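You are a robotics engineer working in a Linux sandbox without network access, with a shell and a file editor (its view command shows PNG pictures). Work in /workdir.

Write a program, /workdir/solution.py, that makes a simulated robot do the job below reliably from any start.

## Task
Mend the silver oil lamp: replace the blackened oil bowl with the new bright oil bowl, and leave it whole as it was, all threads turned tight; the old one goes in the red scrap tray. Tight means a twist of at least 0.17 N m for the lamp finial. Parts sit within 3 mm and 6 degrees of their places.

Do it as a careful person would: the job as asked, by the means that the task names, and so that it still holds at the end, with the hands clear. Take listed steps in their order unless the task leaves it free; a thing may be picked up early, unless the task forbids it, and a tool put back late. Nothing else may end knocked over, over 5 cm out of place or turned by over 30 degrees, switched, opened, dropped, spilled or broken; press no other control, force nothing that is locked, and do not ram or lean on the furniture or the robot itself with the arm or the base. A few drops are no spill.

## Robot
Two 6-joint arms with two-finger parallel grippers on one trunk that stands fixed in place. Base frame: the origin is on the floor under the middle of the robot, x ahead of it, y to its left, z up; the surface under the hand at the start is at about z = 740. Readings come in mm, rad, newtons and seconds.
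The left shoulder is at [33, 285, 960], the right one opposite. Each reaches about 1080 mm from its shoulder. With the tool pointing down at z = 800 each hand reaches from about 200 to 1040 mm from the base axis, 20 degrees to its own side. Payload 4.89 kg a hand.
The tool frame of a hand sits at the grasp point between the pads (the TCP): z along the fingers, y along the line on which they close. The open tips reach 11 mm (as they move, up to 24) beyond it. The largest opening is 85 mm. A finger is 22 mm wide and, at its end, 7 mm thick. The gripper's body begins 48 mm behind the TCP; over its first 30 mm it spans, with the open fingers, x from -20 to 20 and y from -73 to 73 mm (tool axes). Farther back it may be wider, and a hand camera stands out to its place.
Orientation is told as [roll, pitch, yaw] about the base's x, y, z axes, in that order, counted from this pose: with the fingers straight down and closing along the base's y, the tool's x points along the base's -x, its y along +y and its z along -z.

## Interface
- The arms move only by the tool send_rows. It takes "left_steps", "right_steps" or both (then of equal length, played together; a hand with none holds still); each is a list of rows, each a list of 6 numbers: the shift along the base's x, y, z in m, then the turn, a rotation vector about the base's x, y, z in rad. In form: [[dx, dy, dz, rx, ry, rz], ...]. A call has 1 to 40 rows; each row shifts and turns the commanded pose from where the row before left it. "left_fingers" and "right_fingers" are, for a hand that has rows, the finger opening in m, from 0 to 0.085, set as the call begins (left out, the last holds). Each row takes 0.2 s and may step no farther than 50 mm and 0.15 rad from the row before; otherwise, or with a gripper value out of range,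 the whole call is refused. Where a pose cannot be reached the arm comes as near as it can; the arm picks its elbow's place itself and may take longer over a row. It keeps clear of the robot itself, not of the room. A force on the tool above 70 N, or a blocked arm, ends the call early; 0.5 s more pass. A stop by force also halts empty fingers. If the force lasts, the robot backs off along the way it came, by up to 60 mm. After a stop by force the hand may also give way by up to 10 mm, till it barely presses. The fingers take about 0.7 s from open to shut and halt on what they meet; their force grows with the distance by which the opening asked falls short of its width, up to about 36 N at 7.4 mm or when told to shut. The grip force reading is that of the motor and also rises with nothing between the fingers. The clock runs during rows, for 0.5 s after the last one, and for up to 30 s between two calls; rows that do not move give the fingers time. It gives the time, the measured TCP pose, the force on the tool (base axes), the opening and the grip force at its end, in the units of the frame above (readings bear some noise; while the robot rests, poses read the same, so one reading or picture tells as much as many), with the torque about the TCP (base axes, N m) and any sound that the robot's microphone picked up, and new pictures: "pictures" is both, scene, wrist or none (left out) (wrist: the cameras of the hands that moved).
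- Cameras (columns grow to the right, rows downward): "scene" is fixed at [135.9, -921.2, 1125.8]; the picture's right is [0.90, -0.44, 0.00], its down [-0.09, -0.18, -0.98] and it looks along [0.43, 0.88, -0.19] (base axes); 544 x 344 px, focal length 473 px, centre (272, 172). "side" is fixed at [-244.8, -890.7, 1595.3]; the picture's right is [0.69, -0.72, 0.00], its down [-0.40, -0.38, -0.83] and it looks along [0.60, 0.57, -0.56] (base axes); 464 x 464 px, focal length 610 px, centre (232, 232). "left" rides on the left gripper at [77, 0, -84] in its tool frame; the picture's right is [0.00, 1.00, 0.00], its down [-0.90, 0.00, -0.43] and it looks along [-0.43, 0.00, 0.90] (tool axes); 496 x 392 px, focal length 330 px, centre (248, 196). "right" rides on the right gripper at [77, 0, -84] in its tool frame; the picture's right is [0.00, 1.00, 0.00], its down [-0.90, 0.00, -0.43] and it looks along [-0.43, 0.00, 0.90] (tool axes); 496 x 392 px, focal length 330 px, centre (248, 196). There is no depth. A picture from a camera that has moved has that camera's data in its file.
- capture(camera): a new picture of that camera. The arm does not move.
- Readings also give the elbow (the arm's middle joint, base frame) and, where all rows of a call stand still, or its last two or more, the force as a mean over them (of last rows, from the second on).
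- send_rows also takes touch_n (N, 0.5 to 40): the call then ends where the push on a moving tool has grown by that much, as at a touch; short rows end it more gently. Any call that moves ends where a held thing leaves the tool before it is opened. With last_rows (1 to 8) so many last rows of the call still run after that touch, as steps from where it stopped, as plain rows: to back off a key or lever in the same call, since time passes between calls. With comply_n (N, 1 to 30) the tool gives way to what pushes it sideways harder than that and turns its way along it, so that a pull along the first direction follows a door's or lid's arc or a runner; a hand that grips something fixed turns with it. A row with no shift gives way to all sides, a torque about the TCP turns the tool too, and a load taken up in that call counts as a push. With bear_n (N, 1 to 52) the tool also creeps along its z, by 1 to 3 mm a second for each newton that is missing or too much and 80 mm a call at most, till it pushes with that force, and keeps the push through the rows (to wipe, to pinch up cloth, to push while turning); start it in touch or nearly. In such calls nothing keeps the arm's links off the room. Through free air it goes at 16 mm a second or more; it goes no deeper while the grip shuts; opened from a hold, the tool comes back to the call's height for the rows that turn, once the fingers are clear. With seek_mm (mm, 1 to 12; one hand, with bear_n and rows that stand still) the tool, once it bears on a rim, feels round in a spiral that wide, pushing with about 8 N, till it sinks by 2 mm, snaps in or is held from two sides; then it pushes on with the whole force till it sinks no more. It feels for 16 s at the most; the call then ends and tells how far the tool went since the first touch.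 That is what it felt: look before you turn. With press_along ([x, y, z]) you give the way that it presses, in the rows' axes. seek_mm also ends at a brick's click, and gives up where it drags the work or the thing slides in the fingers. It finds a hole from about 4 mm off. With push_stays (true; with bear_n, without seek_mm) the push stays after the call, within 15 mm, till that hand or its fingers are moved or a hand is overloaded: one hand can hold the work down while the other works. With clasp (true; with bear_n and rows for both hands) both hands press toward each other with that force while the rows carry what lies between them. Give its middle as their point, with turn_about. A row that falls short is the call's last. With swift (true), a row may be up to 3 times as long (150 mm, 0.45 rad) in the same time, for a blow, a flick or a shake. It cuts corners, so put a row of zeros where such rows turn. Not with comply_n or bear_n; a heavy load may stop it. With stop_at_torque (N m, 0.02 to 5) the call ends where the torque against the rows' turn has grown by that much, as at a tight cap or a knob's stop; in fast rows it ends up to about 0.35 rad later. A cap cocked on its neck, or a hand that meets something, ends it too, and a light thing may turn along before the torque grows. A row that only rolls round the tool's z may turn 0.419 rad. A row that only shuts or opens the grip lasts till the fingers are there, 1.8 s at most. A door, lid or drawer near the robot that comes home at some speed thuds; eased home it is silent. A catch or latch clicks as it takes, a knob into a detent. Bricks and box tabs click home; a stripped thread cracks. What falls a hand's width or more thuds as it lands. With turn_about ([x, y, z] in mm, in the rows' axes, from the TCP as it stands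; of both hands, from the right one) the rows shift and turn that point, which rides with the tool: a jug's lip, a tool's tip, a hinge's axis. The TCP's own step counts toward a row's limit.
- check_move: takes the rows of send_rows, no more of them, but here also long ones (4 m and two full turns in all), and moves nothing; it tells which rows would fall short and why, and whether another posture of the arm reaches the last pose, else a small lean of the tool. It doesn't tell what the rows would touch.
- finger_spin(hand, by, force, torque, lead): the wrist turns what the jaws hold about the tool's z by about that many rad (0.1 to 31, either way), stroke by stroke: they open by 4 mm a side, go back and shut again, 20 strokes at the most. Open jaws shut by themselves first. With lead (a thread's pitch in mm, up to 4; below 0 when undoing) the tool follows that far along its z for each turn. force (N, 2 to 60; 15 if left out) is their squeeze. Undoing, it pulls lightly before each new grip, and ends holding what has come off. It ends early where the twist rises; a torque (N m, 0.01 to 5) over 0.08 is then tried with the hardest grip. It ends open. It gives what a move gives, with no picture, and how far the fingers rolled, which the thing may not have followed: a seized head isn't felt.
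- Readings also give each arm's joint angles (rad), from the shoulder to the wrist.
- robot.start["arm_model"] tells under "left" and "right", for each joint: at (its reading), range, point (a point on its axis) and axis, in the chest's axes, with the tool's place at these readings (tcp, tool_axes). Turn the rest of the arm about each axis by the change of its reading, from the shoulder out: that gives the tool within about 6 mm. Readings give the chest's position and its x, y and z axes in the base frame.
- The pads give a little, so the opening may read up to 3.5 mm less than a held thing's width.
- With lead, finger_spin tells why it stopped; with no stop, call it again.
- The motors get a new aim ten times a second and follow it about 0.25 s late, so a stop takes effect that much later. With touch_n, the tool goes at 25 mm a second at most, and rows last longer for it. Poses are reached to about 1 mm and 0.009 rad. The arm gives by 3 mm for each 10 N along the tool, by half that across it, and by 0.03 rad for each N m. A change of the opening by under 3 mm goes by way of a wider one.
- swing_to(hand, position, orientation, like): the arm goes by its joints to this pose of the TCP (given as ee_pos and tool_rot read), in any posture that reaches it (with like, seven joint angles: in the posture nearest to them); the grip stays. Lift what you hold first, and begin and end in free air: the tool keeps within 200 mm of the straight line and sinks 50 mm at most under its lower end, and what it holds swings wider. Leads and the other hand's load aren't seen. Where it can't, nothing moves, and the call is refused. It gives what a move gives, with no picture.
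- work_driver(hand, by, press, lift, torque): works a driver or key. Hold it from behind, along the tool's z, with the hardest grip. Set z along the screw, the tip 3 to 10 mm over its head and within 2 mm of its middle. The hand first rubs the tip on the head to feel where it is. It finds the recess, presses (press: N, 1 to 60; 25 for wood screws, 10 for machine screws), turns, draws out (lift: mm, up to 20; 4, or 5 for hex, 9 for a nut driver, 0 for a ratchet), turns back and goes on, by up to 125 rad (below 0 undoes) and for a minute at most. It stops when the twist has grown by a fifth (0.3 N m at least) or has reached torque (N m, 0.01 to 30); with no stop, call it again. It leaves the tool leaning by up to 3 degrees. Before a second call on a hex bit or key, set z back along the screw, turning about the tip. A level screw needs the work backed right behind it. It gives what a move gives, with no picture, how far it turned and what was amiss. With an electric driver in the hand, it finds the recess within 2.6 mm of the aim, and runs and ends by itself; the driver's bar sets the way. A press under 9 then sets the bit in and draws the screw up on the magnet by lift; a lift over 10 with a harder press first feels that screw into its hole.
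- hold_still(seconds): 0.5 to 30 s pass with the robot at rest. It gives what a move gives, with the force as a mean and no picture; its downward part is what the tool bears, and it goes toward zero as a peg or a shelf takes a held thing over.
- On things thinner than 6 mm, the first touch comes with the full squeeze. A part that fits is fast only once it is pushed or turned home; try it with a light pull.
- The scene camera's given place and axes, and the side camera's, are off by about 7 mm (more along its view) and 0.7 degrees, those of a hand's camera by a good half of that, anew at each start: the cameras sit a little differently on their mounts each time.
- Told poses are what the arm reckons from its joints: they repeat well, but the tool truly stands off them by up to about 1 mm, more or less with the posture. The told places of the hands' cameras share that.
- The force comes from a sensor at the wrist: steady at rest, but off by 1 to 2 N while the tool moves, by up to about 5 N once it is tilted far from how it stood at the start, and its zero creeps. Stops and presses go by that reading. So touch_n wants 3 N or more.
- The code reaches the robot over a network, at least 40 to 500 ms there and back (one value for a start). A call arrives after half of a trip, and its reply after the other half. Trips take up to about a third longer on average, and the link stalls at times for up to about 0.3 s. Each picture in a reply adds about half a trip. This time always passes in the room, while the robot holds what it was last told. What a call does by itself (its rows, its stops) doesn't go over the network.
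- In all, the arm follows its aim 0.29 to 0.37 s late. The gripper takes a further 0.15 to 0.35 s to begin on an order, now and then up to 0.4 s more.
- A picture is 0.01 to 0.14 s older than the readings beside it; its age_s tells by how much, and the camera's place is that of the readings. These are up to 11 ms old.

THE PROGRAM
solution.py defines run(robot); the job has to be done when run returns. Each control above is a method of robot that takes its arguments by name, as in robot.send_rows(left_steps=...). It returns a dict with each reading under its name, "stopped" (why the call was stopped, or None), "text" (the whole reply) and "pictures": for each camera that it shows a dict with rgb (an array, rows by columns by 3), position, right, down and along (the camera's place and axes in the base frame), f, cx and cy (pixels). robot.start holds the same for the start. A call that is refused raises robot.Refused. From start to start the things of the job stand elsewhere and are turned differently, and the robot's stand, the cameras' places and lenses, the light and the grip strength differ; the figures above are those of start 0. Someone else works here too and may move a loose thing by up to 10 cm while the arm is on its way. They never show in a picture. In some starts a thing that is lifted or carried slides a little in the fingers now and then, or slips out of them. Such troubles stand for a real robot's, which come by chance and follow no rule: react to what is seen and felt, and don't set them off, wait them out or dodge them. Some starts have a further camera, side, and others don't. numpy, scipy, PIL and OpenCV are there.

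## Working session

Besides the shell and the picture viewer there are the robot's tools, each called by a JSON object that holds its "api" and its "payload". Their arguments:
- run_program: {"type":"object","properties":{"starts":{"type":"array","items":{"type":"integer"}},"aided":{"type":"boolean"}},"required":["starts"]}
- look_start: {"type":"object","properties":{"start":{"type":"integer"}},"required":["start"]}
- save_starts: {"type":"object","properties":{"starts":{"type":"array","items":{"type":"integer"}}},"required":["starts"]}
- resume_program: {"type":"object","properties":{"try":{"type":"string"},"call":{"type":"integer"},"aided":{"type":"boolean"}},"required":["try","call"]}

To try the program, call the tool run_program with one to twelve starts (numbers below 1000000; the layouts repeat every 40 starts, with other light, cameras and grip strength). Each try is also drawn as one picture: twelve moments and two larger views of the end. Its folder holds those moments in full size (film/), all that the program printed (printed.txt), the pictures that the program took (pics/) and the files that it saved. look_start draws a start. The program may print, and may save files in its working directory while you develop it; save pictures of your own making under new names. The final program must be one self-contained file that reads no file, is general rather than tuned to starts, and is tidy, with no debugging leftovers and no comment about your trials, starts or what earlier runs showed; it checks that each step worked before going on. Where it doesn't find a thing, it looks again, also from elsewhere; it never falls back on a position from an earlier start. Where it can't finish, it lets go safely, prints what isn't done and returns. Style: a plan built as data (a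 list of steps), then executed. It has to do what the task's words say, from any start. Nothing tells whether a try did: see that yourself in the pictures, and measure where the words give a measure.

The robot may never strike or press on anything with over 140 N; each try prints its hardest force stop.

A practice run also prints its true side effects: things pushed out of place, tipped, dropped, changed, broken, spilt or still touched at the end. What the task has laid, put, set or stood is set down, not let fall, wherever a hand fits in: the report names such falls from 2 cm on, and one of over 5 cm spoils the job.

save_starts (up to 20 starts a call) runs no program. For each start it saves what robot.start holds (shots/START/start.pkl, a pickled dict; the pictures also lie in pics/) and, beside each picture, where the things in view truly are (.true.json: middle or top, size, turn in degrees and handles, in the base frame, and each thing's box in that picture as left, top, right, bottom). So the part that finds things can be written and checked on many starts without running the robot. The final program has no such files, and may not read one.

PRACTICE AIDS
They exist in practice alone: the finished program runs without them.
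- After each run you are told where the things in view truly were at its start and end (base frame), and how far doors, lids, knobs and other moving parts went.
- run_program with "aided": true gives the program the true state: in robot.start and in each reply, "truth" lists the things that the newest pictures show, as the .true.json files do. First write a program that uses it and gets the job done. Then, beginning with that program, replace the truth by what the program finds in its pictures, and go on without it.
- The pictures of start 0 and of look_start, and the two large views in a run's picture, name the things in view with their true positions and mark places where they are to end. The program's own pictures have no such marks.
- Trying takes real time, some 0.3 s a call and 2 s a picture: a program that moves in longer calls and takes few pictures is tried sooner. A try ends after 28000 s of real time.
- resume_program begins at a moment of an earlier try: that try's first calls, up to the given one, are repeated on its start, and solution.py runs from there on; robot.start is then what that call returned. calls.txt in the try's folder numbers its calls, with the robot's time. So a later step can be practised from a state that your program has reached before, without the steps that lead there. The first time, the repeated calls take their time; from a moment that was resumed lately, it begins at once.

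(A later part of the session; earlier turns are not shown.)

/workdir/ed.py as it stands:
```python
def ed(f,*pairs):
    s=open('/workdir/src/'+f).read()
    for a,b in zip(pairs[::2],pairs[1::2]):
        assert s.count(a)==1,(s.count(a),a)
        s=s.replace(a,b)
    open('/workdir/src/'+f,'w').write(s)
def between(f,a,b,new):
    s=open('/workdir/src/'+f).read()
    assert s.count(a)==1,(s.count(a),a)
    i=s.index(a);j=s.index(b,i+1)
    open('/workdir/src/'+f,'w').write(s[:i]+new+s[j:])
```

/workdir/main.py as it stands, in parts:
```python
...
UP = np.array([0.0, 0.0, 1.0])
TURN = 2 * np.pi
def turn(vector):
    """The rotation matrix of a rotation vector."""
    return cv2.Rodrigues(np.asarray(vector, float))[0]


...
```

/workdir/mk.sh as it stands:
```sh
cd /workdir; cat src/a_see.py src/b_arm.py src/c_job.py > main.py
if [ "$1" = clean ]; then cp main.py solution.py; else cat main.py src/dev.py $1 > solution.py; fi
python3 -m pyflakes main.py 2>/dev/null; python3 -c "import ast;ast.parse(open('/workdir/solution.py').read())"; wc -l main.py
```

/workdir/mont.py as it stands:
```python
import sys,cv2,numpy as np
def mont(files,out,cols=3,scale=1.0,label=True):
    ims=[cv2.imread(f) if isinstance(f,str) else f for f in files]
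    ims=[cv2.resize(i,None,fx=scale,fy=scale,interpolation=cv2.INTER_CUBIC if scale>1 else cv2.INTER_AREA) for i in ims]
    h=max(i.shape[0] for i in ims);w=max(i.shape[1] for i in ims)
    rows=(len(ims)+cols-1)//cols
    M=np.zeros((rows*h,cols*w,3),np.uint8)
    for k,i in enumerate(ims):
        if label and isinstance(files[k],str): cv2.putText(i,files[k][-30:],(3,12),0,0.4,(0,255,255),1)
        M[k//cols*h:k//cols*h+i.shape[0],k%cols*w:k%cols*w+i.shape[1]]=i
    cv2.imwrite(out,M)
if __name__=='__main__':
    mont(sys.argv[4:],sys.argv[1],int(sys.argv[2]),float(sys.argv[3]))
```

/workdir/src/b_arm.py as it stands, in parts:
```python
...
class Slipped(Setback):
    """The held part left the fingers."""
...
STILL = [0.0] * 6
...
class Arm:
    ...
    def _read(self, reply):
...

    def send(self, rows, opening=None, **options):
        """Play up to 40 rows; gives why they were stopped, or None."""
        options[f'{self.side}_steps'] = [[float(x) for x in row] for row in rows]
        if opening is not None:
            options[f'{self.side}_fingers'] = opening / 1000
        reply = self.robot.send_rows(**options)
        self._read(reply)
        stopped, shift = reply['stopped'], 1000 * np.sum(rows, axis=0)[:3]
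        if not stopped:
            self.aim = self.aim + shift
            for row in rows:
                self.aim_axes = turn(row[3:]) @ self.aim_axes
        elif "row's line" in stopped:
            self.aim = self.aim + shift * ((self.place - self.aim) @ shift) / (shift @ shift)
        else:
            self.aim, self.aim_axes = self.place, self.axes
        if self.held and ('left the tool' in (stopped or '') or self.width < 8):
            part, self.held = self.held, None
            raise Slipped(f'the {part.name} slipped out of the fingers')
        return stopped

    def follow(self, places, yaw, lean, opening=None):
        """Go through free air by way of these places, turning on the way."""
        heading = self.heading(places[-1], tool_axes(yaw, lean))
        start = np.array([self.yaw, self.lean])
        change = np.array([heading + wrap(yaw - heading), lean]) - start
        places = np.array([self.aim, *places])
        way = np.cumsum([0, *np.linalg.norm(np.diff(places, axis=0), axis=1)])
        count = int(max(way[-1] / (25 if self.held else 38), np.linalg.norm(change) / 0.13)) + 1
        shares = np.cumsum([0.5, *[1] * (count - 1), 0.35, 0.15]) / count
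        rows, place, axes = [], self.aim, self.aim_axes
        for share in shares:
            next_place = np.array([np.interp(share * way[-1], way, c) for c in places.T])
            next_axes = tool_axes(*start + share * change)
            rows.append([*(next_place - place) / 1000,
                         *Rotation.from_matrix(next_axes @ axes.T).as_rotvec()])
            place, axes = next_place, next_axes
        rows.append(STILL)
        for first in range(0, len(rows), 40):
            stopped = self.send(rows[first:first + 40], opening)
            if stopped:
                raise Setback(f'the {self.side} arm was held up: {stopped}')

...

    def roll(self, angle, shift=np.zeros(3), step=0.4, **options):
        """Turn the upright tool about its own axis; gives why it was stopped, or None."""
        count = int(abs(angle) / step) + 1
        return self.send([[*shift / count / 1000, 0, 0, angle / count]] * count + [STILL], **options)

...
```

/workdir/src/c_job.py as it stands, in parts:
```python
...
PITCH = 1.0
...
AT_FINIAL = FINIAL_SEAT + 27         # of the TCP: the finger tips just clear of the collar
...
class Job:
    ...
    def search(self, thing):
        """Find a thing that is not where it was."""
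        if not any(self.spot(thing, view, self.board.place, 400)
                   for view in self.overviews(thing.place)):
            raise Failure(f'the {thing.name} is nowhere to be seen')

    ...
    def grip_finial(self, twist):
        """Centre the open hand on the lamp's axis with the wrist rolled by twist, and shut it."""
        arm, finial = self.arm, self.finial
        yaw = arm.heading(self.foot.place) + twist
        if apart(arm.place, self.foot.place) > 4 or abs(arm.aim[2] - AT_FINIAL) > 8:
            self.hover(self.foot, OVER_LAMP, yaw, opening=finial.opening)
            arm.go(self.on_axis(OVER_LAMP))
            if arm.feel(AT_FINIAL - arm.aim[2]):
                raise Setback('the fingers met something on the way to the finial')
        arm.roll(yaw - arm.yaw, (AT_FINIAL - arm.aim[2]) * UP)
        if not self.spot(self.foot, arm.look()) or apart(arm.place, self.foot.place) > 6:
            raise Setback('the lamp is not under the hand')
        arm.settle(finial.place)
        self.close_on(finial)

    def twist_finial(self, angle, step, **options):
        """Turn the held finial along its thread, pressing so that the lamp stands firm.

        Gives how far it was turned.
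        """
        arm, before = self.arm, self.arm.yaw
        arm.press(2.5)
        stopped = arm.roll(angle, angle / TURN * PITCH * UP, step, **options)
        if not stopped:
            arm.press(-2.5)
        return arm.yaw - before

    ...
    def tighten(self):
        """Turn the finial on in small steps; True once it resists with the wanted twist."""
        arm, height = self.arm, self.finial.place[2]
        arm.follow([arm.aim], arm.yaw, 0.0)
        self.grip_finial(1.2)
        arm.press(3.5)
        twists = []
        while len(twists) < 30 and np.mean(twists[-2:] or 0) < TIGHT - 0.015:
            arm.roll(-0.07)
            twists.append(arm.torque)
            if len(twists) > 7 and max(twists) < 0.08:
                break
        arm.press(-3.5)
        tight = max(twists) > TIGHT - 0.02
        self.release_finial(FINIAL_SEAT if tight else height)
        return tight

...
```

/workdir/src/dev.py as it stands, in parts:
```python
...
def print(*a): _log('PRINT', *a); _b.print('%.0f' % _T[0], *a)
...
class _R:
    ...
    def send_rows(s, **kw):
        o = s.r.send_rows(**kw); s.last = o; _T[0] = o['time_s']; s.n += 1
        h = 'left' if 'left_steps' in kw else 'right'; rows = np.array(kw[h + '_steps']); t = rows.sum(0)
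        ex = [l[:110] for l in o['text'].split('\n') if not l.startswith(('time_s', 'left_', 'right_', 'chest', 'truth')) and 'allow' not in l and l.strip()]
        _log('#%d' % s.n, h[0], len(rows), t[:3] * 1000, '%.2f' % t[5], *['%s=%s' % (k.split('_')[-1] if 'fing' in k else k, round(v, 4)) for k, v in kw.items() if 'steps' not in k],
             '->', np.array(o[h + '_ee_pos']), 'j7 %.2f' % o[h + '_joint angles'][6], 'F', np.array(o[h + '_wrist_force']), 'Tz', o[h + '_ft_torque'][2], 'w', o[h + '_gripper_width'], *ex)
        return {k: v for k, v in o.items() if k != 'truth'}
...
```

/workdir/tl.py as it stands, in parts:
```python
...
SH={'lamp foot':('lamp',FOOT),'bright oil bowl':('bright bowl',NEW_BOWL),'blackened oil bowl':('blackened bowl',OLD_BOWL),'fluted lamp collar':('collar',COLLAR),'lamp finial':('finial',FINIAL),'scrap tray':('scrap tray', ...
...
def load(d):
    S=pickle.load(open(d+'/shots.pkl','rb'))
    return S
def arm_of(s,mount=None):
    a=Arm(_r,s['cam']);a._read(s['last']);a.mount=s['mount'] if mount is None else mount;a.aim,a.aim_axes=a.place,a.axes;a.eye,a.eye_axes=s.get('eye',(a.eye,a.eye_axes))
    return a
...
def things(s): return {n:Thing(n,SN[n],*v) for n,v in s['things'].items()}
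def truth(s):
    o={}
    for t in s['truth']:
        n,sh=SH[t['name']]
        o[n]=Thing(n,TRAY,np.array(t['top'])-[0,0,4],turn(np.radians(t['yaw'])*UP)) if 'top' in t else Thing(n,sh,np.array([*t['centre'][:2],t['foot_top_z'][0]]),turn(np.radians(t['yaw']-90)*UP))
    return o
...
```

```bash
cd /workdir && awk '$1>193 && $1<222' runs/013_start6/log.txt | cut -c1-230; echo ....;  awk '$1>300 && $1<322' runs/013_start6/log.txt | cut -c1-230; echo ....; awk '$1>250 && $1<262' runs/013_start7/log.txt | cut -c1-230
```

```text
 194.2   #82 r 20 [  0.    0.  -79.5] 0.00 touch_n=4.5 -> [447.3 -60.8 924.7] j7 0.01 F [ 0.3 -0.2 -0.6] Tz 0.0 w 44.8
 194.2   #83 PIC 15 foot 447,-60,752 y-72 t0; new 505,124,752 y12 t0; col 447,-60,900 y-72 t0; fin 322,27,752 y-120 t0; old 447,-60,866 y-72 t0; tray 405,-210,752 y-90 t0;
 194.2   <best_fit (1.00, lamp [447.3 -60.8 752. ] y90.0 t0.0)
 197.1   #84 r 3 [0. 0. 0.] 0.00 fingers=0.0 -> [447.2 -60.8 924.8] j7 0.01 F [ 0.1 -0.1 -0.3] Tz 0.01 w 31.1
 197.1  HOLD collar [-0.1 -0.  24.8] [  -0.3    0.  -100. ]
 199.9  #85 r 14 [ 0.  0. 67.] 0.00 touch_n=4.5 -> [446.9 -61.  959. ] j7 0.01 F [ 0.7 -0.8 -0.3] Tz 0.02 w 5.6 stopped in row 9 (right hand): the force on the tool changed by as much as was asked; the commanded pose now l
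 199.9  >recover collar [447.  -60.9 934.2] y90.0 t0.0
 202.2   #86 r 2 [0. 0. 0.] 0.00 fingers=0.0448 -> [446.9 -61.  959. ] j7 0.01 F [ 0.6 -0.9 -0.2] Tz -0.02 w 44.8
 202.2 PRINT Setback: the collar slipped out of the fingers.
 202.2 >carry collar to_board
 202.2  >pick collar [447.4 -60.8 900. ] y90.0 t0.0 None
 204.5   #87 r 5 [-0.  -0.1 45. ] 0.00 fingers=0.0448 -> [ 447.1  -61.  1004.4] j7 0.01 F [ 0.1 -0.2 -0.4] Tz -0.03 w 44.8
 204.5   #88 PIC 16 foot 447,-61,752 y-72 t0; new 505,124,752 y12 t0; col 448,-61,900 y-62 t0; fin 322,27,752 y-120 t0; old 447,-61,866 y-72 t0; tray 405,-210,752 y-90 t0;
 204.5   <best_fit (1.00, lamp [447.4 -60.8 752. ] y90.0 t0.0)
 204.5   <sits_on_rod True
 207.1   #89 r 4 [0.1 0.1 0. ] -0.00 -> [ 447.1  -61.  1004.4] j7 0.01 F [ 0.3 -0.8 -0.3] Tz -0.02 w 44.8
 212.2   #90 r 20 [  0.    0.  -79.5] 0.00 touch_n=4.5 -> [447.2 -61.1 924.6] j7 0.01 F [ 0.1 -0.4  0. ] Tz -0.01 w 44.8
 212.2   #91 PIC 17 foot 447,-61,752 y-72 t0; new 505,124,752 y12 t0; col 448,-61,900 y-62 t0; fin 322,27,752 y-120 t0; old 447,-61,866 y-72 t0; tray 405,-210,752 y-90 t0;
 212.2   <best_fit (1.00, lamp [447.3 -60.9 752. ] y90.0 t0.0)
 215.1   #92 r 3 [0. 0. 0.] 0.00 fingers=0.0 -> [447.2 -61.1 924.6] j7 0.01 F [ 0.  -0.7 -0.2] Tz -0.01 w 30.1
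 215.1  HOLD collar [-0.1  0.  24.6] [  -0.3    0.  -100. ]
 219.0  #93 r 14 [ 0.  0. 67.] 0.00 touch_n=4.5 -> [447.  -60.9 991.6] j7 0.01 F [ 0.4  0.1 -0.8] Tz -0.01 w 30.1
 219.0  >to_board
....
 301.4   #126 r 3 [0. 0. 0.] 0.00 fingers=0.0 -> [504.6 124.8 783.9] j7 0.01 F [ 0.9 -1.1  0. ] Tz 0.01 w 24.1
 301.4   #127 PIC 26 foot 447,-61,752 y-72 t0; new 505,125,752 y12 t0; col 353,136,752 y-40 t0; fin 322,27,752 y-120 t0; old 405,-210,756 y-89 t0; tray 405,-210,752 y-90 t0;
 301.4   <best_fit (0.85, bright bowl [504.6 124.8 752. ] y155.7 t0.0)
 301.4  HOLD bright bowl [ 0.1 -0.  31.9] [  -0.1    0.3 -100. ]
 304.4  #128 r 6 [ 0.  0. 73.] -0.00 -> [504.4 124.5 857. ] j7 0.01 F [ 0.6 -0.1 -0.7] Tz -0.03 w 0.0 stopped in row 6 (right hand): the held thing left the tool; the commanded pose is now the measured one
 304.4  >recover bright bowl [504.3 124.5 825.1] y155.7 t0.1
 306.6   #129 r 2 [0. 0. 0.] 0.00 fingers=0.0376 -> [504.7 124.6 856.5] j7 0.01 F [ 0.3 -0.1  0. ] Tz -0.03 w 38.1
 306.6   >seek_fallen bright bowl [504.3 124.5 825.1] y155.7 t0.1
 306.6    #130 PIC 27 foot 447,-61,752 y-72 t0; new 505,124,752 y18 t0; col 353,136,752 y-40 t0; fin 322,27,752 y-120 t0; old 405,-210,756 y-89 t0; tray 405,-210,752 y-90 t0;
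 306.6    <best_fit (1.00, bright bowl [504.9 124.2 752. ] y162.1 t0.0)
 306.6 PRINT Setback: the bright bowl slipped out of the fingers.
 306.6 >carry new_bowl to_rod
 306.6  >pick bright bowl [504.9 124.2 752. ] y162.1 t0.0 None
 309.3   #131 r 4 [ 0.5 -0.3  0. ] 0.01 fingers=0.0376 -> [505.4 124.4 856.4] j7 -0.00 F [ 0.5 -0.2 -0.5] Tz -0.02 w 38.1
 309.3   #132 PIC 28 foot 447,-61,752 y-72 t0; new 505,124,752 y18 t0; col 353,136,752 y-40 t0; fin 322,27,752 y-120 t0; old 405,-210,756 y-89 t0; tray 405,-210,752 y-90 t0;
 309.3   <best_fit (0.99, bright bowl [504.6 124.3 752. ] y162.1 t0.0)
 312.0   #133 r 4 [-0.2  0.   0. ] -0.00 -> [505.4 124.4 856.4] j7 -0.00 F [ 1.  -0.1  0. ] Tz 0.0 w 38.1
 316.9   #134 r 19 [  0.   0. -73.] 0.00 touch_n=4.5 -> [504.4 124.1 783.6] j7 -0.00 F [ 0.  -0.7 -0.4] Tz 0.01 w 38.1
 316.9   #135 PIC 29 foot 447,-61,752 y-72 t0; new 505,124,752 y18 t0; col 353,136,752 y-40 t0; fin 322,27,752 y-120 t0; old 405,-210,756 y-89 t0; tray 405,-210,752 y-90 t0;
 316.9   <best_fit (0.98, bright bowl [504.6 124.5 752. ] y161.8 t0.0)
 320.0   #136 r 3 [0. 0. 0.] 0.00 fingers=0.0 -> [504.4 124.1 782.9] j7 -0.00 F [-0.6 -0.2  0.3] Tz 0.02 w 23.1
 320.0   #137 PIC 30 foot 447,-61,752 y-72 t0; new 504,124,752 y21 t0; col 353,136,752 y-40 t0; fin 322,27,752 y-120 t0; old 405,-210,756 y-89 t0; tray 405,-210,752 y-90 t0;
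 320.0   <best_fit (0.94, bright bowl [504.6 124.3 752. ] y164.8 t0.0)
 320.0  HOLD bright bowl [-0.3 -0.  30.9] [  -0.2    0.3 -100. ]
....
 251.7   #128 r 11 [   7.   242.9 -147. ] 0.75 fingers=0.0448 -> [391.5 187.  856.6] j7 0.01 F [-0.3  0.   0.6] Tz 0.02 w 45.2
 251.7   #129 PIC 27 foot 384,-56,752 y-104 t0; new 384,-56,866 y-103 t0; col 392,186,752 y-86 t0; fin 331,86,752 y-138 t0; old 406,-210,756 y-124 t0; tray 405,-210,752 y-90 t0;
 251.7   <best_fit (0.73, collar [391.9 186.4 752. ] y107.6 t0.0)
 251.7   <best_fit (0.74, collar [391.9 186.4 752. ] y107.6 t0.0)
 251.7   <best_fit (0.37, collar [378.9 193.  767.3] y68.4 t90.0)
 254.0   #130 r 4 [-0.1  0.   0. ] 0.00 -> [391.6 187.  856.6] j7 0.01 F [-0.1  0.3  0.4] Tz 0.01 w 45.2
 258.7   #131 r 20 [  0.    0.  -80.5] 0.00 touch_n=4.5 -> [391.3 186.5 775.8] j7 0.01 F [-0.1  0.3  0.7] Tz 0.02 w 45.2
 258.7   #132 PIC 28 foot 384,-56,752 y-104 t0; new 384,-56,866 y-103 t0; col 394,132,752 y-82 t0; fin 331,86,752 y-138 t0; old 406,-210,756 y-124 t0; tray 405,-210,752 y-90 t0;
 258.7   <best_fit (0.00, collar [391.9 186.4 752. ] y107.6 t0.0)
 258.7   <best_fit (0.76, collar [394.5 131.7 752. ] y107.6 t0.0)
 258.7 PRINT Setback: the collar is not between the fingers.
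 258.7 >carry collar to_rod
 258.7  >pick collar [394.5 131.7 752. ] y107.6 t0.0 None
 261.2   #133 r 7 [  2.6 -54.7  80.5] -0.06 fingers=0.0448 -> [393.8 132.2 856.4] j7 -0.00 F [ 0.3  0.4 -0.1] Tz 0.02 w 45.2
 261.2   #134 PIC 29 foot 384,-56,752 y-104 t0; new 384,-56,866 y-103 t0; col 394,132,752 y-82 t0; fin 331,86,752 y-138 t0; old 406,-210,756 y-124 t0; tray 405,-210,752 y-90 t0;
 261.2   <best_fit (0.75, collar [394.6 132.  752. ] y107.6 t0.0)
```

```bash
cd /workdir && grep -B4 -A1 seek_mm runs/013_start4/log.txt | cut -c1-420; python3 - <<'EOF'
from ed import *
between('b_arm.py','    def send(self','    def follow(','''    def send(self, rows, opening=None, **options):
        """Play up to 40 rows; gives why they were stopped, or None."""
        # The robot takes rows to four decimals: round so that the errors do not add up.
        rows = np.diff(np.round(np.cumsum([STILL, *rows], axis=0), 4), axis=0)
        options[f'{self.side}_steps'] = rows.round(4).tolist()
        if opening is not None:
            options[f'{self.side}_fingers'] = opening / 1000
        reply = self.robot.send_rows(**options)
        self._read(reply)
        stopped, shift = reply['stopped'], 1000 * rows[:, :3].sum(0)
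        if stopped and "row's line" in stopped:
            self.aim = self.aim + shift * ((self.place - self.aim) @ shift) / (shift @ shift)
        elif stopped or 'bear_n' in options:
            self.aim, self.aim_axes = self.place, self.axes
        else:
            self.aim = self.aim + shift
            for row in rows:
                self.aim_axes = turn(row[3:]) @ self.aim_axes
        if not self.held:                # a free hand is where the robot aims it
            self.aim = np.where(abs(self.aim - self.place) > 1.5, self.place, self.aim)
            if abs(self.aim_axes - self.axes).max() > 0.02:
                self.aim_axes = self.axes
        elif 'left the tool' in (stopped or '') or self.width < 8:
            part, self.held = self.held, None
            raise Slipped(f'the {part.name} slipped out of the fingers')
        return stopped

''')
ed('b_arm.py','''    def roll(self, angle, shift=np.zeros(3), step=0.4, **options):''','''    def roll(self, angle, rise=0.0, step=0.4, **options):''',
'''        return self.send([[*shift / count / 1000, 0, 0, angle / count]] * count + [STILL], **options)''',
'''        row = [0, 0, rise / count / 1000, 0, 0, angle / count]
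        return self.send([row] * count + [STILL], **options)''')
ed('c_job.py','''        arm.roll(yaw - arm.yaw, (AT_FINIAL - arm.aim[2]) * UP)
''','''        elif abs(arm.aim[2] - AT_FINIAL) > 1.2 or arm.aim_axes[2, 2] > -np.cos(0.003):
            arm.follow([np.array([*arm.aim[:2], AT_FINIAL])], arm.yaw, 0.0)
        arm.roll(yaw - arm.yaw)
''','angle / TURN * PITCH * UP','angle / TURN * PITCH',
'''        arm.follow([arm.aim], arm.yaw, 0.0)
        self.grip_finial(1.2)''','''        self.grip_finial(1.2)''')
EOF
sh mk.sh
```

```text
 326.5    #169 l 4 [ 1.  -0.4  0. ] 0.00 -> [ 364.3   85.  1002.7] j7 2.85 F [-0.8  1.2 -0.9] Tz -0.01 w 24.5
 328.9    #170 l 8 [  0.    0.  -35.3] 0.00 touch_n=3.5 -> [364.3  84.5 968.4] j7 2.85 F [-0.8  0.4 -0.4] Tz 0.01 w 24.5
 330.1    #171 l 2 [0.  0.2 0. ] 0.00 -> [364.3  84.6 968.3] j7 2.85 F [-0.5  0.  -0.1] Tz 0.01 w 24.5
 332.2    #172 l 10 [  0.   0. -13.] 0.00 touch_n=3.5 -> [364.1  85.  962.2] j7 2.85 F [-1.   0.8 -1. ] Tz 0.0 w 24.5 stopped in row 8 (left hand): the force on the tool changed by as much as was asked; the commanded pose now li
 350.0    #173 l 3 [0. 0. 0.] 0.00 bear_n=6 seek_mm=4 -> [363.4  85.  957.8] j7 2.85 F [ 1.9 -0.9  4.4] Tz 0.02 w 24.5 the left tool went since the first touch: [-0.4, -0.2, -0.4]
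 350.0   <enter_rod True
1239 main.py
```

{"api": "run_program", "payload": {"starts": [8,9,10,11,12,13,14,15], "aided": true}}

```text
start 8: the program ran to its end; ended at 464 s after 239 calls; force stops 0; side effects: none; picture: runs/014_start8/film.png
truly, at the start (base frame, mm): lamp foot middle [371.0, -49.0, 846.0], turned -86.0 degrees; lamp stem middle [372.0, -49.0, 825.0], turned -86.0 degrees; bright oil bowl middle [548.0, 132.0, 769.0], turned -167.0 degrees; fluted lamp collar middle [372.0, -49.0, 914.0], turned -86.0 degrees; lamp finial middle [372.0, -49.0, 949.0], turned -86.0 degrees; blackened oil bowl middle [372.0, -49.0, 883.0], turned -86.0 degrees; scrap tray top [405.0, -210.0, 756.0], turned -90.0 degrees; lamp leaflet middle [735.0, 43.0, 873.0], turned -85.0 degrees; red scrap tray middle [405.0, -210.0, 764.0], turned -90.0 degrees; blue work t-shirt middle [599.0, 390.0, 790.0], its own corners (two of the hem, then the upper outer ends) [[556.0, 291.0, 746.0], [575.0, 324.0, 745.0], [639.0, 294.0, 774.0], [624.0, 294.0, 748.0]], the middle of its top edge [620.0, 449.0, 822.0], 13% lying open
truly, at the end (base frame, mm): lamp foot middle [373.0, -49.0, 846.0], turned -86.0 degrees; lamp stem middle [373.0, -49.0, 825.0], turned -86.0 degrees; bright oil bowl middle [372.0, -49.0, 883.0], turned -155.0 degrees; fluted lamp collar middle [373.0, -49.0, 914.0], turned -92.0 degrees; lamp finial middle [373.0, -49.0, 949.0], turned 19.0 degrees; blackened oil bowl middle [406.0, -210.0, 773.0], turned -110.0 degrees; scrap tray top [405.0, -210.0, 756.0], turned -90.0 degrees; folded blue t-shirt middle [645.0, -536.0, 769.0], turned -90.0 degrees
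464 The lamp is mended and the blackened bowl is in the scrap tray.

start 9: the program ran to its end; ended at 523 s after 259 calls; force stops 0; side effects: none; picture: runs/014_start9/film.png
truly, at the start (base frame, mm): lamp foot middle [803.0, 35.0, 846.0], turned -34.0 degrees; lamp stem middle [803.0, 35.0, 825.0], turned -34.0 degrees; bright oil bowl middle [926.0, 175.0, 769.0], turned -5.0 degrees; fluted lamp collar middle [803.0, 35.0, 914.0], turned -34.0 degrees; lamp finial middle [803.0, 35.0, 949.0], turned -34.0 degrees; blackened oil bowl middle [803.0, 35.0, 883.0], turned -34.0 degrees; scrap tray top [1001.0, -74.0, 756.0], turned -45.0 degrees; blue work t-shirt middle [713.0, 487.0, 790.0], its own corners (two of the hem, then the upper outer ends) [[753.0, 387.0, 746.0], [743.0, 423.0, 745.0], [810.0, 447.0, 774.0], [799.0, 437.0, 748.0]], the middle of its top edge [687.0, 544.0, 822.0], 13% lying open
truly, at the end (base frame, mm): lamp foot middle [803.0, 34.0, 846.0], turned -35.0 degrees; lamp stem middle [803.0, 34.0, 825.0], turned -35.0 degrees; bright oil bowl middle [803.0, 34.0, 883.0], turned -36.0 degrees; fluted lamp collar middle [803.0, 34.0, 914.0], turned -35.0 degrees; lamp finial middle [803.0, 34.0, 949.0], turned 71.0 degrees; blackened oil bowl middle [1001.0, -73.0, 773.0], turned -43.0 degrees; scrap tray top [1001.0, -74.0, 756.0], turned -45.0 degrees; wooden cloth tray middle [608.0, 672.0, 750.0], turned 45.0 degrees
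523 The lamp is mended and the blackened bowl is in the scrap tray.

start 10: the program ran to its end; ended at 546 s after 247 calls; force stops 0; side effects: none; picture: runs/014_start10/film.png
truly, at the start (base frame, mm): lamp foot middle [363.0, -111.0, 846.0], turned -84.0 degrees; lamp stem middle [363.0, -111.0, 825.0], turned -84.0 degrees; bright oil bowl middle [506.0, 115.0, 769.0], turned 81.0 degrees; fluted lamp collar middle [363.0, -111.0, 914.0], turned -84.0 degrees; lamp finial middle [363.0, -111.0, 949.0], turned -84.0 degrees; blackened oil bowl middle [363.0, -111.0, 883.0], turned -84.0 degrees; scrap tray top [405.0, -260.0, 756.0], turned -90.0 degrees; folded blue t-shirt middle [645.0, -586.0, 769.0], turned -90.0 degrees; blue work board middle [415.0, -100.0, 746.0], turned -90.0 degrees; folded blue t-shirt middle [659.0, -584.0, 749.0], turned -91.0 degrees; lamp leaflet middle [758.0, -91.0, 873.0], turned -102.0 degrees
truly, at the end (base frame, mm): lamp foot middle [364.0, -110.0, 846.0], turned -84.0 degrees; lamp stem middle [364.0, -110.0, 825.0], turned -84.0 degrees; bright oil bowl middle [365.0, -110.0, 883.0], turned 61.0 degrees; fluted lamp collar middle [364.0, -110.0, 914.0], turned -84.0 degrees; lamp finial middle [364.0, -110.0, 949.0], turned 16.0 degrees; blackened oil bowl middle [405.0, -260.0, 773.0], turned -106.0 degrees; scrap tray top [405.0, -260.0, 756.0], turned -90.0 degrees; folded blue t-shirt middle [645.0, -586.0, 769.0], turned -90.0 degrees
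259 Setback: the bright bowl is not as it was last seen.
546 The lamp is mended and the blackened bowl is in the scrap tray.

start 11: the program ran to its end; ended at 488 s after 240 calls; force stops 0; side effects: none; picture: runs/014_start11/film.png
truly, at the start (base frame, mm): lamp foot middle [439.0, -105.0, 846.0], turned -77.0 degrees; lamp stem middle [439.0, -105.0, 825.0], turned -77.0 degrees; bright oil bowl middle [512.0, 93.0, 769.0], turned 62.0 degrees; fluted lamp collar middle [439.0, -105.0, 914.0], turned -77.0 degrees; lamp finial middle [439.0, -105.0, 949.0], turned -77.0 degrees; blackened oil bowl middle [439.0, -105.0, 883.0], turned -77.0 degrees; scrap tray top [405.0, -260.0, 756.0], turned -90.0 degrees; red scrap tray middle [405.0, -260.0, 764.0], turned -90.0 degrees
truly, at the end (base frame, mm): lamp foot middle [439.0, -105.0, 846.0], turned -78.0 degrees; lamp stem middle [440.0, -105.0, 825.0], turned -78.0 degrees; bright oil bowl middle [439.0, -105.0, 883.0], turned 64.0 degrees; fluted lamp collar middle [439.0, -105.0, 914.0], turned -77.0 degrees; lamp finial middle [439.0, -105.0, 949.0], turned 29.0 degrees; blackened oil bowl middle [405.0, -260.0, 773.0], turned -98.0 degrees; scrap tray top [405.0, -260.0, 756.0], turned -90.0 degrees; folded blue t-shirt middle [646.0, -586.0, 769.0], turned -89.0 degrees
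487 The lamp is mended and the blackened bowl is in the scrap tray.

start 12: the program ran to its end; ended at 578 s after 252 calls; force stops 0; side effects: none; picture: runs/014_start12/film.png
truly, at the start (base frame, mm): lamp foot middle [371.0, -142.0, 846.0], turned -100.0 degrees; lamp stem middle [371.0, -142.0, 825.0], turned -100.0 degrees; bright oil bowl middle [511.0, 54.0, 769.0], turned -60.0 degrees; fluted lamp collar middle [371.0, -142.0, 914.0], turned -100.0 degrees; lamp finial middle [371.0, -142.0, 949.0], turned -100.0 degrees; blackened oil bowl middle [371.0, -142.0, 883.0], turned -100.0 degrees; scrap tray top [405.0, -310.0, 756.0], turned -90.0 degrees
truly, at the end (base frame, mm): lamp foot middle [372.0, -142.0, 846.0], turned -101.0 degrees; lamp stem middle [372.0, -142.0, 825.0], turned -101.0 degrees; bright oil bowl middle [372.0, -141.0, 883.0], turned -100.0 degrees; fluted lamp collar middle [372.0, -141.0, 914.0], turned -104.0 degrees; lamp finial middle [372.0, -142.0, 949.0], turned 4.0 degrees; blackened oil bowl middle [405.0, -309.0, 773.0], turned -130.0 degrees; scrap tray top [405.0, -310.0, 756.0], turned -90.0 degrees; folded blue t-shirt middle [646.0, -636.0, 769.0], turned -89.0 degrees
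215 Setback: the collar slipped out of the fingers.
578 The lamp is mended and the blackened bowl is in the scrap tray.

start 13: the program ran to its end; ended at 473 s after 249 calls; force stops 0; side effects: none; picture: runs/014_start13/film.png
truly, at the start (base frame, mm): lamp foot middle [456.0, -115.0, 846.0], turned -100.0 degrees; lamp stem middle [456.0, -115.0, 825.0], turned -100.0 degrees; bright oil bowl middle [657.0, 33.0, 769.0], turned 4.0 degrees; fluted lamp collar middle [456.0, -115.0, 914.0], turned -100.0 degrees; lamp finial middle [456.0, -115.0, 949.0], turned -100.0 degrees; blackened oil bowl middle [456.0, -115.0, 883.0], turned -100.0 degrees; scrap tray top [505.0, -260.0, 756.0], turned -90.0 degrees; red scrap tray middle [505.0, -260.0, 764.0], turned -90.0 degrees; folded blue t-shirt middle [745.0, -586.0, 769.0], turned -90.0 degrees; folded blue t-shirt middle [759.0, -584.0, 749.0], turned -91.0 degrees
truly, at the end (base frame, mm): lamp foot middle [456.0, -114.0, 846.0], turned -100.0 degrees; lamp stem middle [456.0, -114.0, 825.0], turned -100.0 degrees; bright oil bowl middle [456.0, -114.0, 883.0], turned -28.0 degrees; fluted lamp collar middle [457.0, -114.0, 914.0], turned -101.0 degrees; lamp finial middle [456.0, -114.0, 949.0], turned 7.0 degrees; blackened oil bowl middle [505.0, -260.0, 773.0], turned -118.0 degrees; scrap tray top [505.0, -260.0, 756.0], turned -90.0 degrees
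233 Setback: the bright bowl is not between the fingers.
473 The lamp is mended and the blackened bowl is in the scrap tray.

start 14: the program ran to its end; ended at 473 s after 236 calls; force stops 0; side effects: none; picture: runs/014_start14/film.png
truly, at the start (base frame, mm): lamp foot middle [443.0, -167.0, 846.0], turned -97.0 degrees; lamp stem middle [443.0, -167.0, 825.0], turned -97.0 degrees; bright oil bowl middle [450.0, -21.0, 769.0], turned -172.0 degrees; fluted lamp collar middle [443.0, -167.0, 914.0], turned -97.0 degrees; lamp finial middle [443.0, -167.0, 949.0], turned -97.0 degrees; blackened oil bowl middle [443.0, -167.0, 883.0], turned -97.0 degrees; scrap tray top [405.0, -310.0, 756.0], turned -90.0 degrees; red scrap tray middle [405.0, -310.0, 764.0], turned -90.0 degrees
truly, at the end (base frame, mm): lamp foot middle [444.0, -167.0, 846.0], turned -97.0 degrees; lamp stem middle [444.0, -167.0, 825.0], turned -97.0 degrees; bright oil bowl middle [445.0, -167.0, 883.0], turned -170.0 degrees; fluted lamp collar middle [444.0, -166.0, 914.0], turned -98.0 degrees; lamp finial middle [444.0, -167.0, 949.0], turned 8.0 degrees; blackened oil bowl middle [405.0, -309.0, 773.0], turned -118.0 degrees; scrap tray top [405.0, -310.0, 756.0], turned -90.0 degrees; folded blue t-shirt middle [646.0, -636.0, 769.0], turned -89.0 degrees
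232 Setback: the bright bowl is not between the fingers.
473 The lamp is mended and the blackened bowl is in the scrap tray.

start 15: the program ran to its end; ended at 516 s after 254 calls; force stops 0; side effects: none; picture: runs/014_start15/film.png
truly, at the start (base frame, mm): lamp foot middle [389.0, -57.0, 846.0], turned -79.0 degrees; lamp stem middle [389.0, -57.0, 825.0], turned -79.0 degrees; bright oil bowl middle [430.0, 156.0, 769.0], turned 126.0 degrees; fluted lamp collar middle [389.0, -57.0, 914.0], turned -79.0 degrees; lamp finial middle [389.0, -57.0, 949.0], turned -79.0 degrees; blackened oil bowl middle [389.0, -57.0, 883.0], turned -79.0 degrees; scrap tray top [405.0, -210.0, 756.0], turned -90.0 degrees; red scrap tray middle [405.0, -210.0, 764.0], turned -90.0 degrees; lamp leaflet middle [755.0, -101.0, 873.0], turned -94.0 degrees; blue work board middle [415.0, -50.0, 746.0], turned -90.0 degrees; blue work t-shirt middle [599.0, 390.0, 790.0], its own corners (two of the hem, then the upper outer ends) [[556.0, 291.0, 746.0], [575.0, 324.0, 745.0], [639.0, 294.0, 774.0], [624.0, 294.0, 748.0]], the middle of its top edge [620.0, 449.0, 822.0], 13% lying open
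truly, at the end (base frame, mm): lamp foot middle [390.0, -57.0, 846.0], turned -78.0 degrees; lamp stem middle [390.0, -57.0, 825.0], turned -79.0 degrees; bright oil bowl middle [390.0, -56.0, 883.0], turned 137.0 degrees; fluted lamp collar middle [390.0, -57.0, 914.0], turned -80.0 degrees; lamp finial middle [390.0, -57.0, 949.0], turned 23.0 degrees; blackened oil bowl middle [405.0, -210.0, 773.0], turned -99.0 degrees; scrap tray top [405.0, -210.0, 756.0], turned -90.0 degrees; folded blue t-shirt middle [645.0, -536.0, 769.0], turned -90.0 degrees
516 The lamp is mended and the blackened bowl is in the scrap tray.
```

View /workdir/runs/014_start9/film.png

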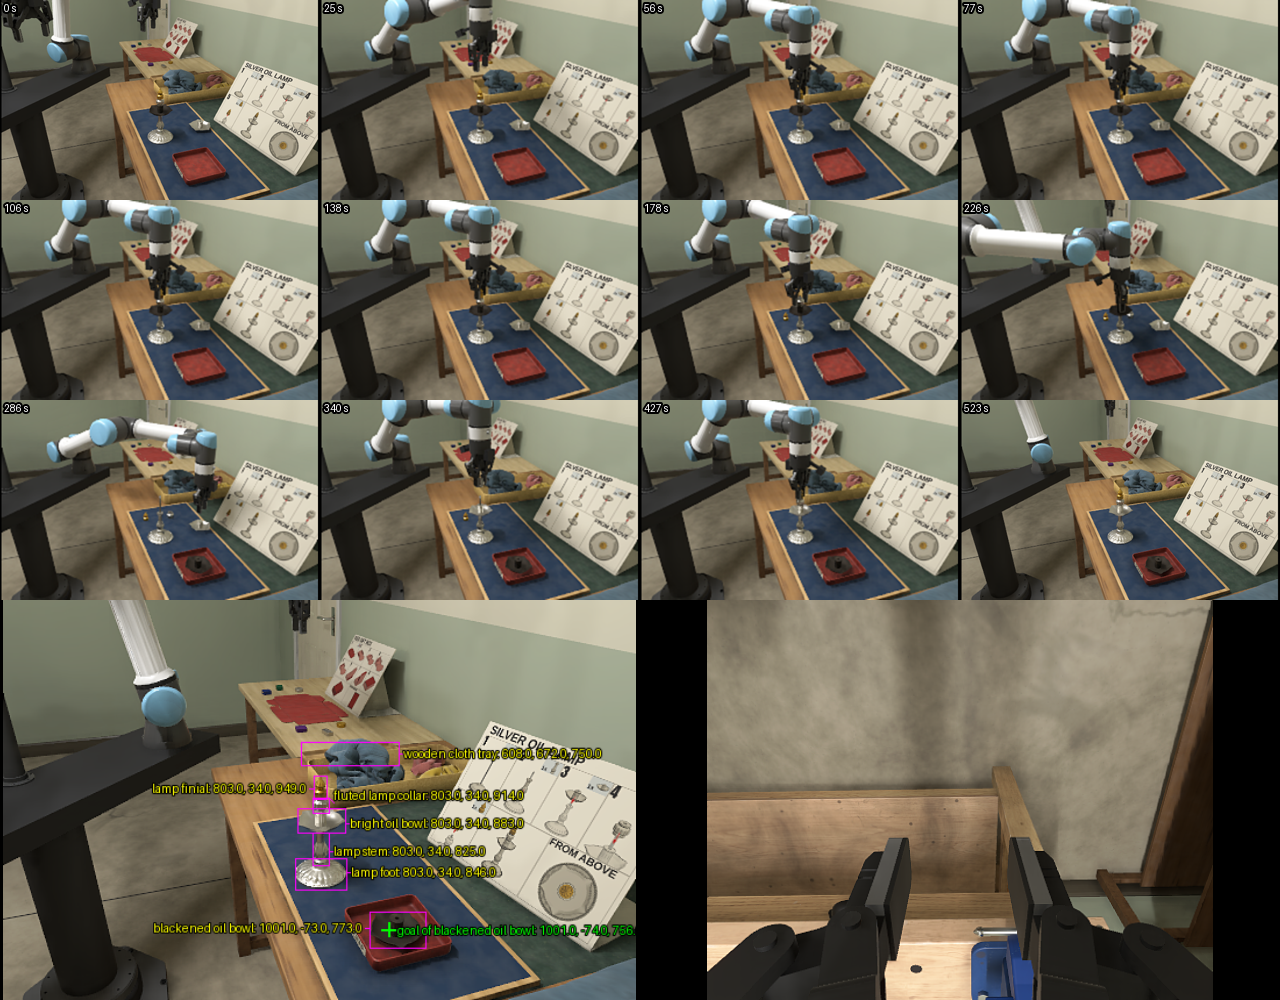

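```bash
cd /workdir && cat > stat.py <<'EOF'
import sys,re,glob
for d in sorted(glob.glob('runs/%s_start*'%sys.argv[1]),key=lambda d:int(d.split('start')[1])):
    L=open(d+'/log.txt').read().split('\n')
    holds=[re.sub(r'\s+',' ',l.split('HOLD')[1].split(']')[0]).replace('blackened bowl','O').replace('bright bowl','N').replace('collar','C').replace('finial','F').replace('[','').split() for l in L if 'HOLD' in l]
    ti=[i for i,l in enumerate(L) if '<tighten' in l]
    tz=[[re.search(r'Tz (\S+)',l).group(1) for l in L[i-6:i-2] if 'Tz' in l] for i in ti]
    F=[[float(x) for x in re.search(r' F \[(.*?)\]',l).group(1).split()] for l in L if ' F [' in l]
    print(d.split('start')[1],'seek',sum('seek_mm' in l for l in L),'Tz',tz,'side %.1f'%max((f[0]**2+f[1]**2)**.5 for f in F),'Fz %.1f %.1f'%(min(f[2] for f in F),max(f[2] for f in F)),' '.join(h[0]+h[3] for h in holds))
EOF
mv stat.py st.py; python3 st.py 014
```

```text
8 seek 0 Tz [['0.14', '0.18', '0.23', '0.24']] side 3.5 Fz -1.3 10.2 F21.6 C24.3 C24.1 O32. O31.6 N32.5 N32.4 C24.6 C24.6 F24.8 F24.7
9 seek 0 Tz [['0.17', '0.21', '0.25', '0.26']] side 2.7 Fz -1.0 7.4 F21. C24.9 C24.4 O34.3 O34.1 N32.6 N32.5 C25.3 C25.3 F24.7 F24.6
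10 seek 0 Tz [['0.16', '0.19', '0.2', '0.27']] side 3.3 Fz -1.5 9.9 F20.9 C24.5 C24.2 O32.1 O31.7 N32.4 N32.3 C24.7 C24.7 F24.4 F24.2
11 seek 0 Tz [['0.16', '0.19', '0.22', '0.27']] side 3.6 Fz -0.8 8.5 F21.1 C24.8 C24.3 O32.4 O31.4 N32.1 N32.1 C24.6 C24.7 F24.5 F24.1
12 seek 0 Tz [['0.14', '0.21', '0.22', '0.25']] side 5.0 Fz -1.5 8.5 F18.7 C24.8 C24.7 C24.7 O32.5 O32.5 N32.4 N32.3 C24.5 C24.5 C28.6 F24.2 F21.6
13 seek 0 Tz [['0.14', '0.16', '0.21', '0.27']] side 3.3 Fz -0.7 8.5 F21. C24.2 C23.4 O31.7 O31.1 N31.6 N31.4 C24.5 C24.5 F24.5 F24.1
14 seek 0 Tz [['0.18', '0.2', '0.22', '0.26']] side 3.2 Fz -1.0 10.1 F21.8 C24.1 C24.1 O32.2 O32. N32.4 N32.2 C24.4 C24.4 F24.6 F24.3
15 seek 1 Tz [['0.03', '0.02', '0.03', '0.03'], ['0.13', '0.17', '0.22', '0.26']] side 4.2 Fz -1.2 11.5 F21.6 C24.7 C24.3 O32.2 O32. N31.6 N31.5 C24.9 C24.9 F24.5 F24.6
```

```bash
cd /workdir && awk '/>carry finial to_rod/{f=1} f' runs/013_start1/log.txt | sed -n '12,32p' | sed 's/foot [^;]*;//; s/new [^;]*;//; s/old [^;]*;//; s/tray [^;]*;//' | cut -c1-170; echo; awk '/>enter_rod/{n++} n>=3' runs/014_start15/log.txt | grep -v PIC | sed -n '7,30p' | cut -c1-200; echo; grep -A7 -m1 ">to_board" runs/014_start12/log.txt | cut -c1-170
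```

```text
 308.2   #166 r 3 [0. 0. 0.] 0.00 fingers=0.0 -> [ 586.  -129.5  776.2] j7 -0.60 F [0.  0.2 0.6] Tz 0.0 w 24.6
 308.2   #167 PIC 33   col 429,-153,900 y-68 t0; fin 587,-129,752 y-73 t0;  
 308.2   <best_fit (0.56, finial [ 586.1 -129.4  752. ] y83.4 t0.0)
 308.2  HOLD finial [-0.1 -0.  24.2] [   0.     0.2 -100. ]
 310.5  #168 r 7 [ 0.   0.  80.5] -0.00 -> [ 586.3 -129.6  856.8] j7 -0.60 F [ 0.   0.5 -0.2] Tz -0.02 w 24.6
 310.5  >to_rod
 310.5   >enter_rod
 315.4    #169 r 21 [-158.2  -24.4  147. ] 2.30 -> [ 428.  -154.  1003.3] j7 -2.85 F [ 0.2  0.2 -0.2] Tz -0.01 w 24.6
 315.4    #170 PIC 34   col 429,-153,900 y-68 t0; fin 429,-154,985 y56 t0;  
 315.4    <best_fit (1.00, lamp [ 428.3 -154.5  752. ] y90.0 t0.0)
 315.4     <best_fit (0.69, finial [ 427.9 -154.1  985.3] y-145.0 t0.1)
 315.4     <best_fit (0.79, finial [ 428.9 -153.8  986.5] y-145.0 t0.7)
 315.4    HOLD finial [-0.1  0.  18. ] [   0.     0.2 -100. ]
 315.4    <study_hold True
 317.2    #171 r 4 [ 0.8 -0.4  0. ] -0.00 -> [ 428.  -153.9 1003.3] j7 -2.85 F [ 0.1  0.2 -0.1] Tz -0.01 w 24.6
 319.7    #172 r 9 [  0.    0.  -42.3] 0.00 touch_n=3.5 -> [ 428.5 -153.6  961.1] j7 -2.85 F [0.1 0.7 0. ] Tz 0.0 w 24.6
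 320.8    #173 r 2 [ 0.2 -0.5  0. ] 0.00 -> [ 428.7 -154.7  961.1] j7 -2.86 F [-0.2  0.4  0.2] Tz 0.0 w 24.6
 323.1    #174 r 10 [  0.   0. -13.] 0.00 touch_n=3.5 -> [ 428.1 -154.3  951.8] j7 -2.85 F [0.1 0.6 0.8] Tz 0.0 w 24.6 stopped in row 9 (right hand): the force on the too
 323.1   <enter_rod True
 323.1 >screw_down
 324.2  #175 r 2 [ 0.   0.  -2.5] 0.00 -> [ 428.2 -154.2  951.8] j7 -2.85 F [-3.9 -0.9  6.3] Tz 0.0 w 24.6

 330.1    <study_hold True
 332.1    #164 r 4 [ 0.  -0.2  0. ] 0.00 -> [ 390.8  -56.9 1003.9] j7 -2.85 F [ 0.4  0.3 -0.3] Tz 0.02 w 24.4
 334.5    #165 r 8 [  0.    0.  -36.3] 0.00 touch_n=3.5 -> [390.7 -56.6 967.3] j7 -2.85 F [ 0.  -0.4 -0.3] Tz 0.02 w 24.4
 335.8    #166 r 2 [ 0.1 -0.3  0. ] 0.00 -> [390.6 -56.7 967.4] j7 -2.85 F [ 0.  -0.3 -0.1] Tz 0.02 w 24.4
 336.9    #167 r 2 [ 0.2 -0.2  0. ] 0.00 -> [390.6 -56.7 967.4] j7 -2.85 F [ 0.   0.  -0.2] Tz 0.01 w 24.4
 339.0    #168 r 10 [  0.   0. -13.] 0.00 touch_n=3.5 -> [390.6 -57.6 961.7] j7 -2.85 F [-0.5  0.2 -0.6] Tz 0.01 w 24.4 stopped in row 7 (right hand): the force on the tool changed by as much as was a
 356.8    #169 r 3 [0. 0. 0.] 0.00 bear_n=6 seek_mm=4 -> [390.  -56.9 958. ] j7 -2.87 F [-0.8 -4.1  6.4] Tz -0.01 w 24.1 the right tool went since the first touch: [-0.2, -0.1, -0.5]
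 356.8   <enter_rod True
 356.8 >screw_down
 358.0  #170 r 2 [ 0.   0.  -2.5] 0.00 -> [390.  -56.8 957.9] j7 -2.85 F [-0.1 -3.5 11.2] Tz 0.04 w 24.1
 363.0  #171 r 21 [ 0.   0.  -0.9] -5.70 stop_at_torque=0.1 -> [390.3 -57.  957. ] j7 2.85 F [-0.7 -3.9 11.5] Tz 0.03 w 24.1
 364.2  #172 r 2 [0.  0.  2.5] 0.00 -> [390.3 -57.  957. ] j7 2.85 F [-0.8 -4.1  6.7] Tz 0.02 w 24.1
 366.3  #173 r 2 [0. 0. 0.] 0.00 fingers=0.0386 -> [390.3 -57.1 957. ] j7 2.85 F [ 0.  -0.2  0.2] Tz 0.0 w 38.7
 367.9  #174 r 4 [ 0.   0.  -2.1] 0.00 -> [389.5 -56.3 952.4] j7 2.85 F [ 0.4 -0.3  0.7] Tz 0.02 w 38.7
 371.9  #175 r 16 [0. 0. 0.] 5.68 -> [389.5 -56.2 952.4] j7 -2.83 F [ 0.4 -0.2 -0.1] Tz 0.01 w 38.7
 371.9  <best_fit (1.00, lamp [390.8 -57.  752. ] y90.0 t0.0)
 373.4  #177 r 2 [ 0.6 -0.5  0. ] 0.00 -> [390.2 -56.9 952.4] j7 -2.83 F [ 0.4  0.  -0.2] Tz 0.0 w 38.7
 375.4  #178 r 3 [0. 0. 0.] 0.00 fingers=0.0 -> [390.2 -56.8 952.5] j7 -2.83 F [ 0.1 -0.1  0.1] Tz 0.01 w 24.4
 376.6  #179 r 2 [ 0.   0.  -2.5] 0.00 -> [390.2 -56.8 952.5] j7 -2.83 F [-0.3 -0.9  4.7] Tz 0.01 w 24.4
 381.1  #180 r 21 [ 0.   0.  -0.9] -5.70 stop_at_torque=0.1 -> [390.5 -56.8 951.9] j7 0.91 F [-0.9 -0.3  0.7] Tz -0.02 w 24.4 stopped in row 15 (right hand): the torque grew by the amount asked; the c
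 382.9  #181 r 2 [0. 0. 0.] 0.00 fingers=0.0386 -> [390.6 -56.8 951.9] j7 0.90 F [0.3 0.1 0.3] Tz 0.01 w 38.7
 382.9  >tighten
 384.5   #182 r 4 [0.  0.  3.1] 0.00 -> [390.4 -57.  954.6] j7 0.90 F [0.5 0.2 0.2] Tz 0.01 w 38.7
 386.7   #183 r 7 [0. 0. 0.] 2.10 -> [390.6 -56.9 954.5] j7 -1.20 F [ 0.1 -0.3  0.3] Tz 0.0 w 38.7

 173.9  >to_board
 179.6   #78 r 23 [ -49.7  141.7 -121.4] -2.51 -> [321.6  -0.2 866.7] j7 0.00 F [ 0.1 -0.8 -0.2] Tz 0.01 w 23.9
 179.6   #79 PIC 12 foot 371,-142,752 y-100 t0; new 511,54,752 y-60 t0; col 371,-142,900 y-100 t0; fin 322,-1,848 y-120 t0; old 371,-142,866 y-100 t0; tray 405,-310,752 y
 179.6    <best_fit (0.69, finial [321.3  -0.5 848. ] y71.0 t0.4)
 179.6    <best_fit (0.72, finial [321.9  -0.1 845.3] y71.0 t4.3)
 179.6   HOLD finial [ 0.4 -0.  18.7] [  -0.4   -0.2 -100. ]
 179.6   <study_hold True
 179.6   >set_down [322.   0. 752.]
```

```bash
cd /workdir && cat > t_slide.py <<'EOF'
from tl import *
for d in sorted(glob.glob('runs/%s_start*'%sys.argv[1])):
    S=load(d)
    for s in S:
        if s['held']:
            a=arm_of(s);T=truth(s);B=things(s)
            if s['held'] in T:
                e=(T[s['held']].place-B[s['held']].place)@a.axes
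                tl=[t.get('tilt',0) for t in s['truth'] if SH[t['name']][0]==s['held']][0]
                if abs(e).max()>1.6 or tl>1: print(d,s['n'],s['held'],e,tl)
EOF
python3 t_slide.py '01[34]'; grep -h -A1 "touch_n=4.5.*stopped" runs/01[34]*/log.txt | grep -c "2.5\]"
```

```text
runs/013_start1 170 finial [ 1.1  0.  -5.9] 0
runs/013_start6 73 finial [-0.7 -0.  -2. ] 0
runs/013_start6 95 collar [-0.6 -0.3  1.9] 0
runs/013_start6 140 bright bowl [0.7 0.2 6. ] 2
runs/014_start12 79 finial [-0.2 -0.9 -3. ] 0
runs/014_start12 159 collar [-0.1  0.2  4.3] 0
runs/014_start12 174 finial [-0.2  0.4 -2.5] 0
1
```

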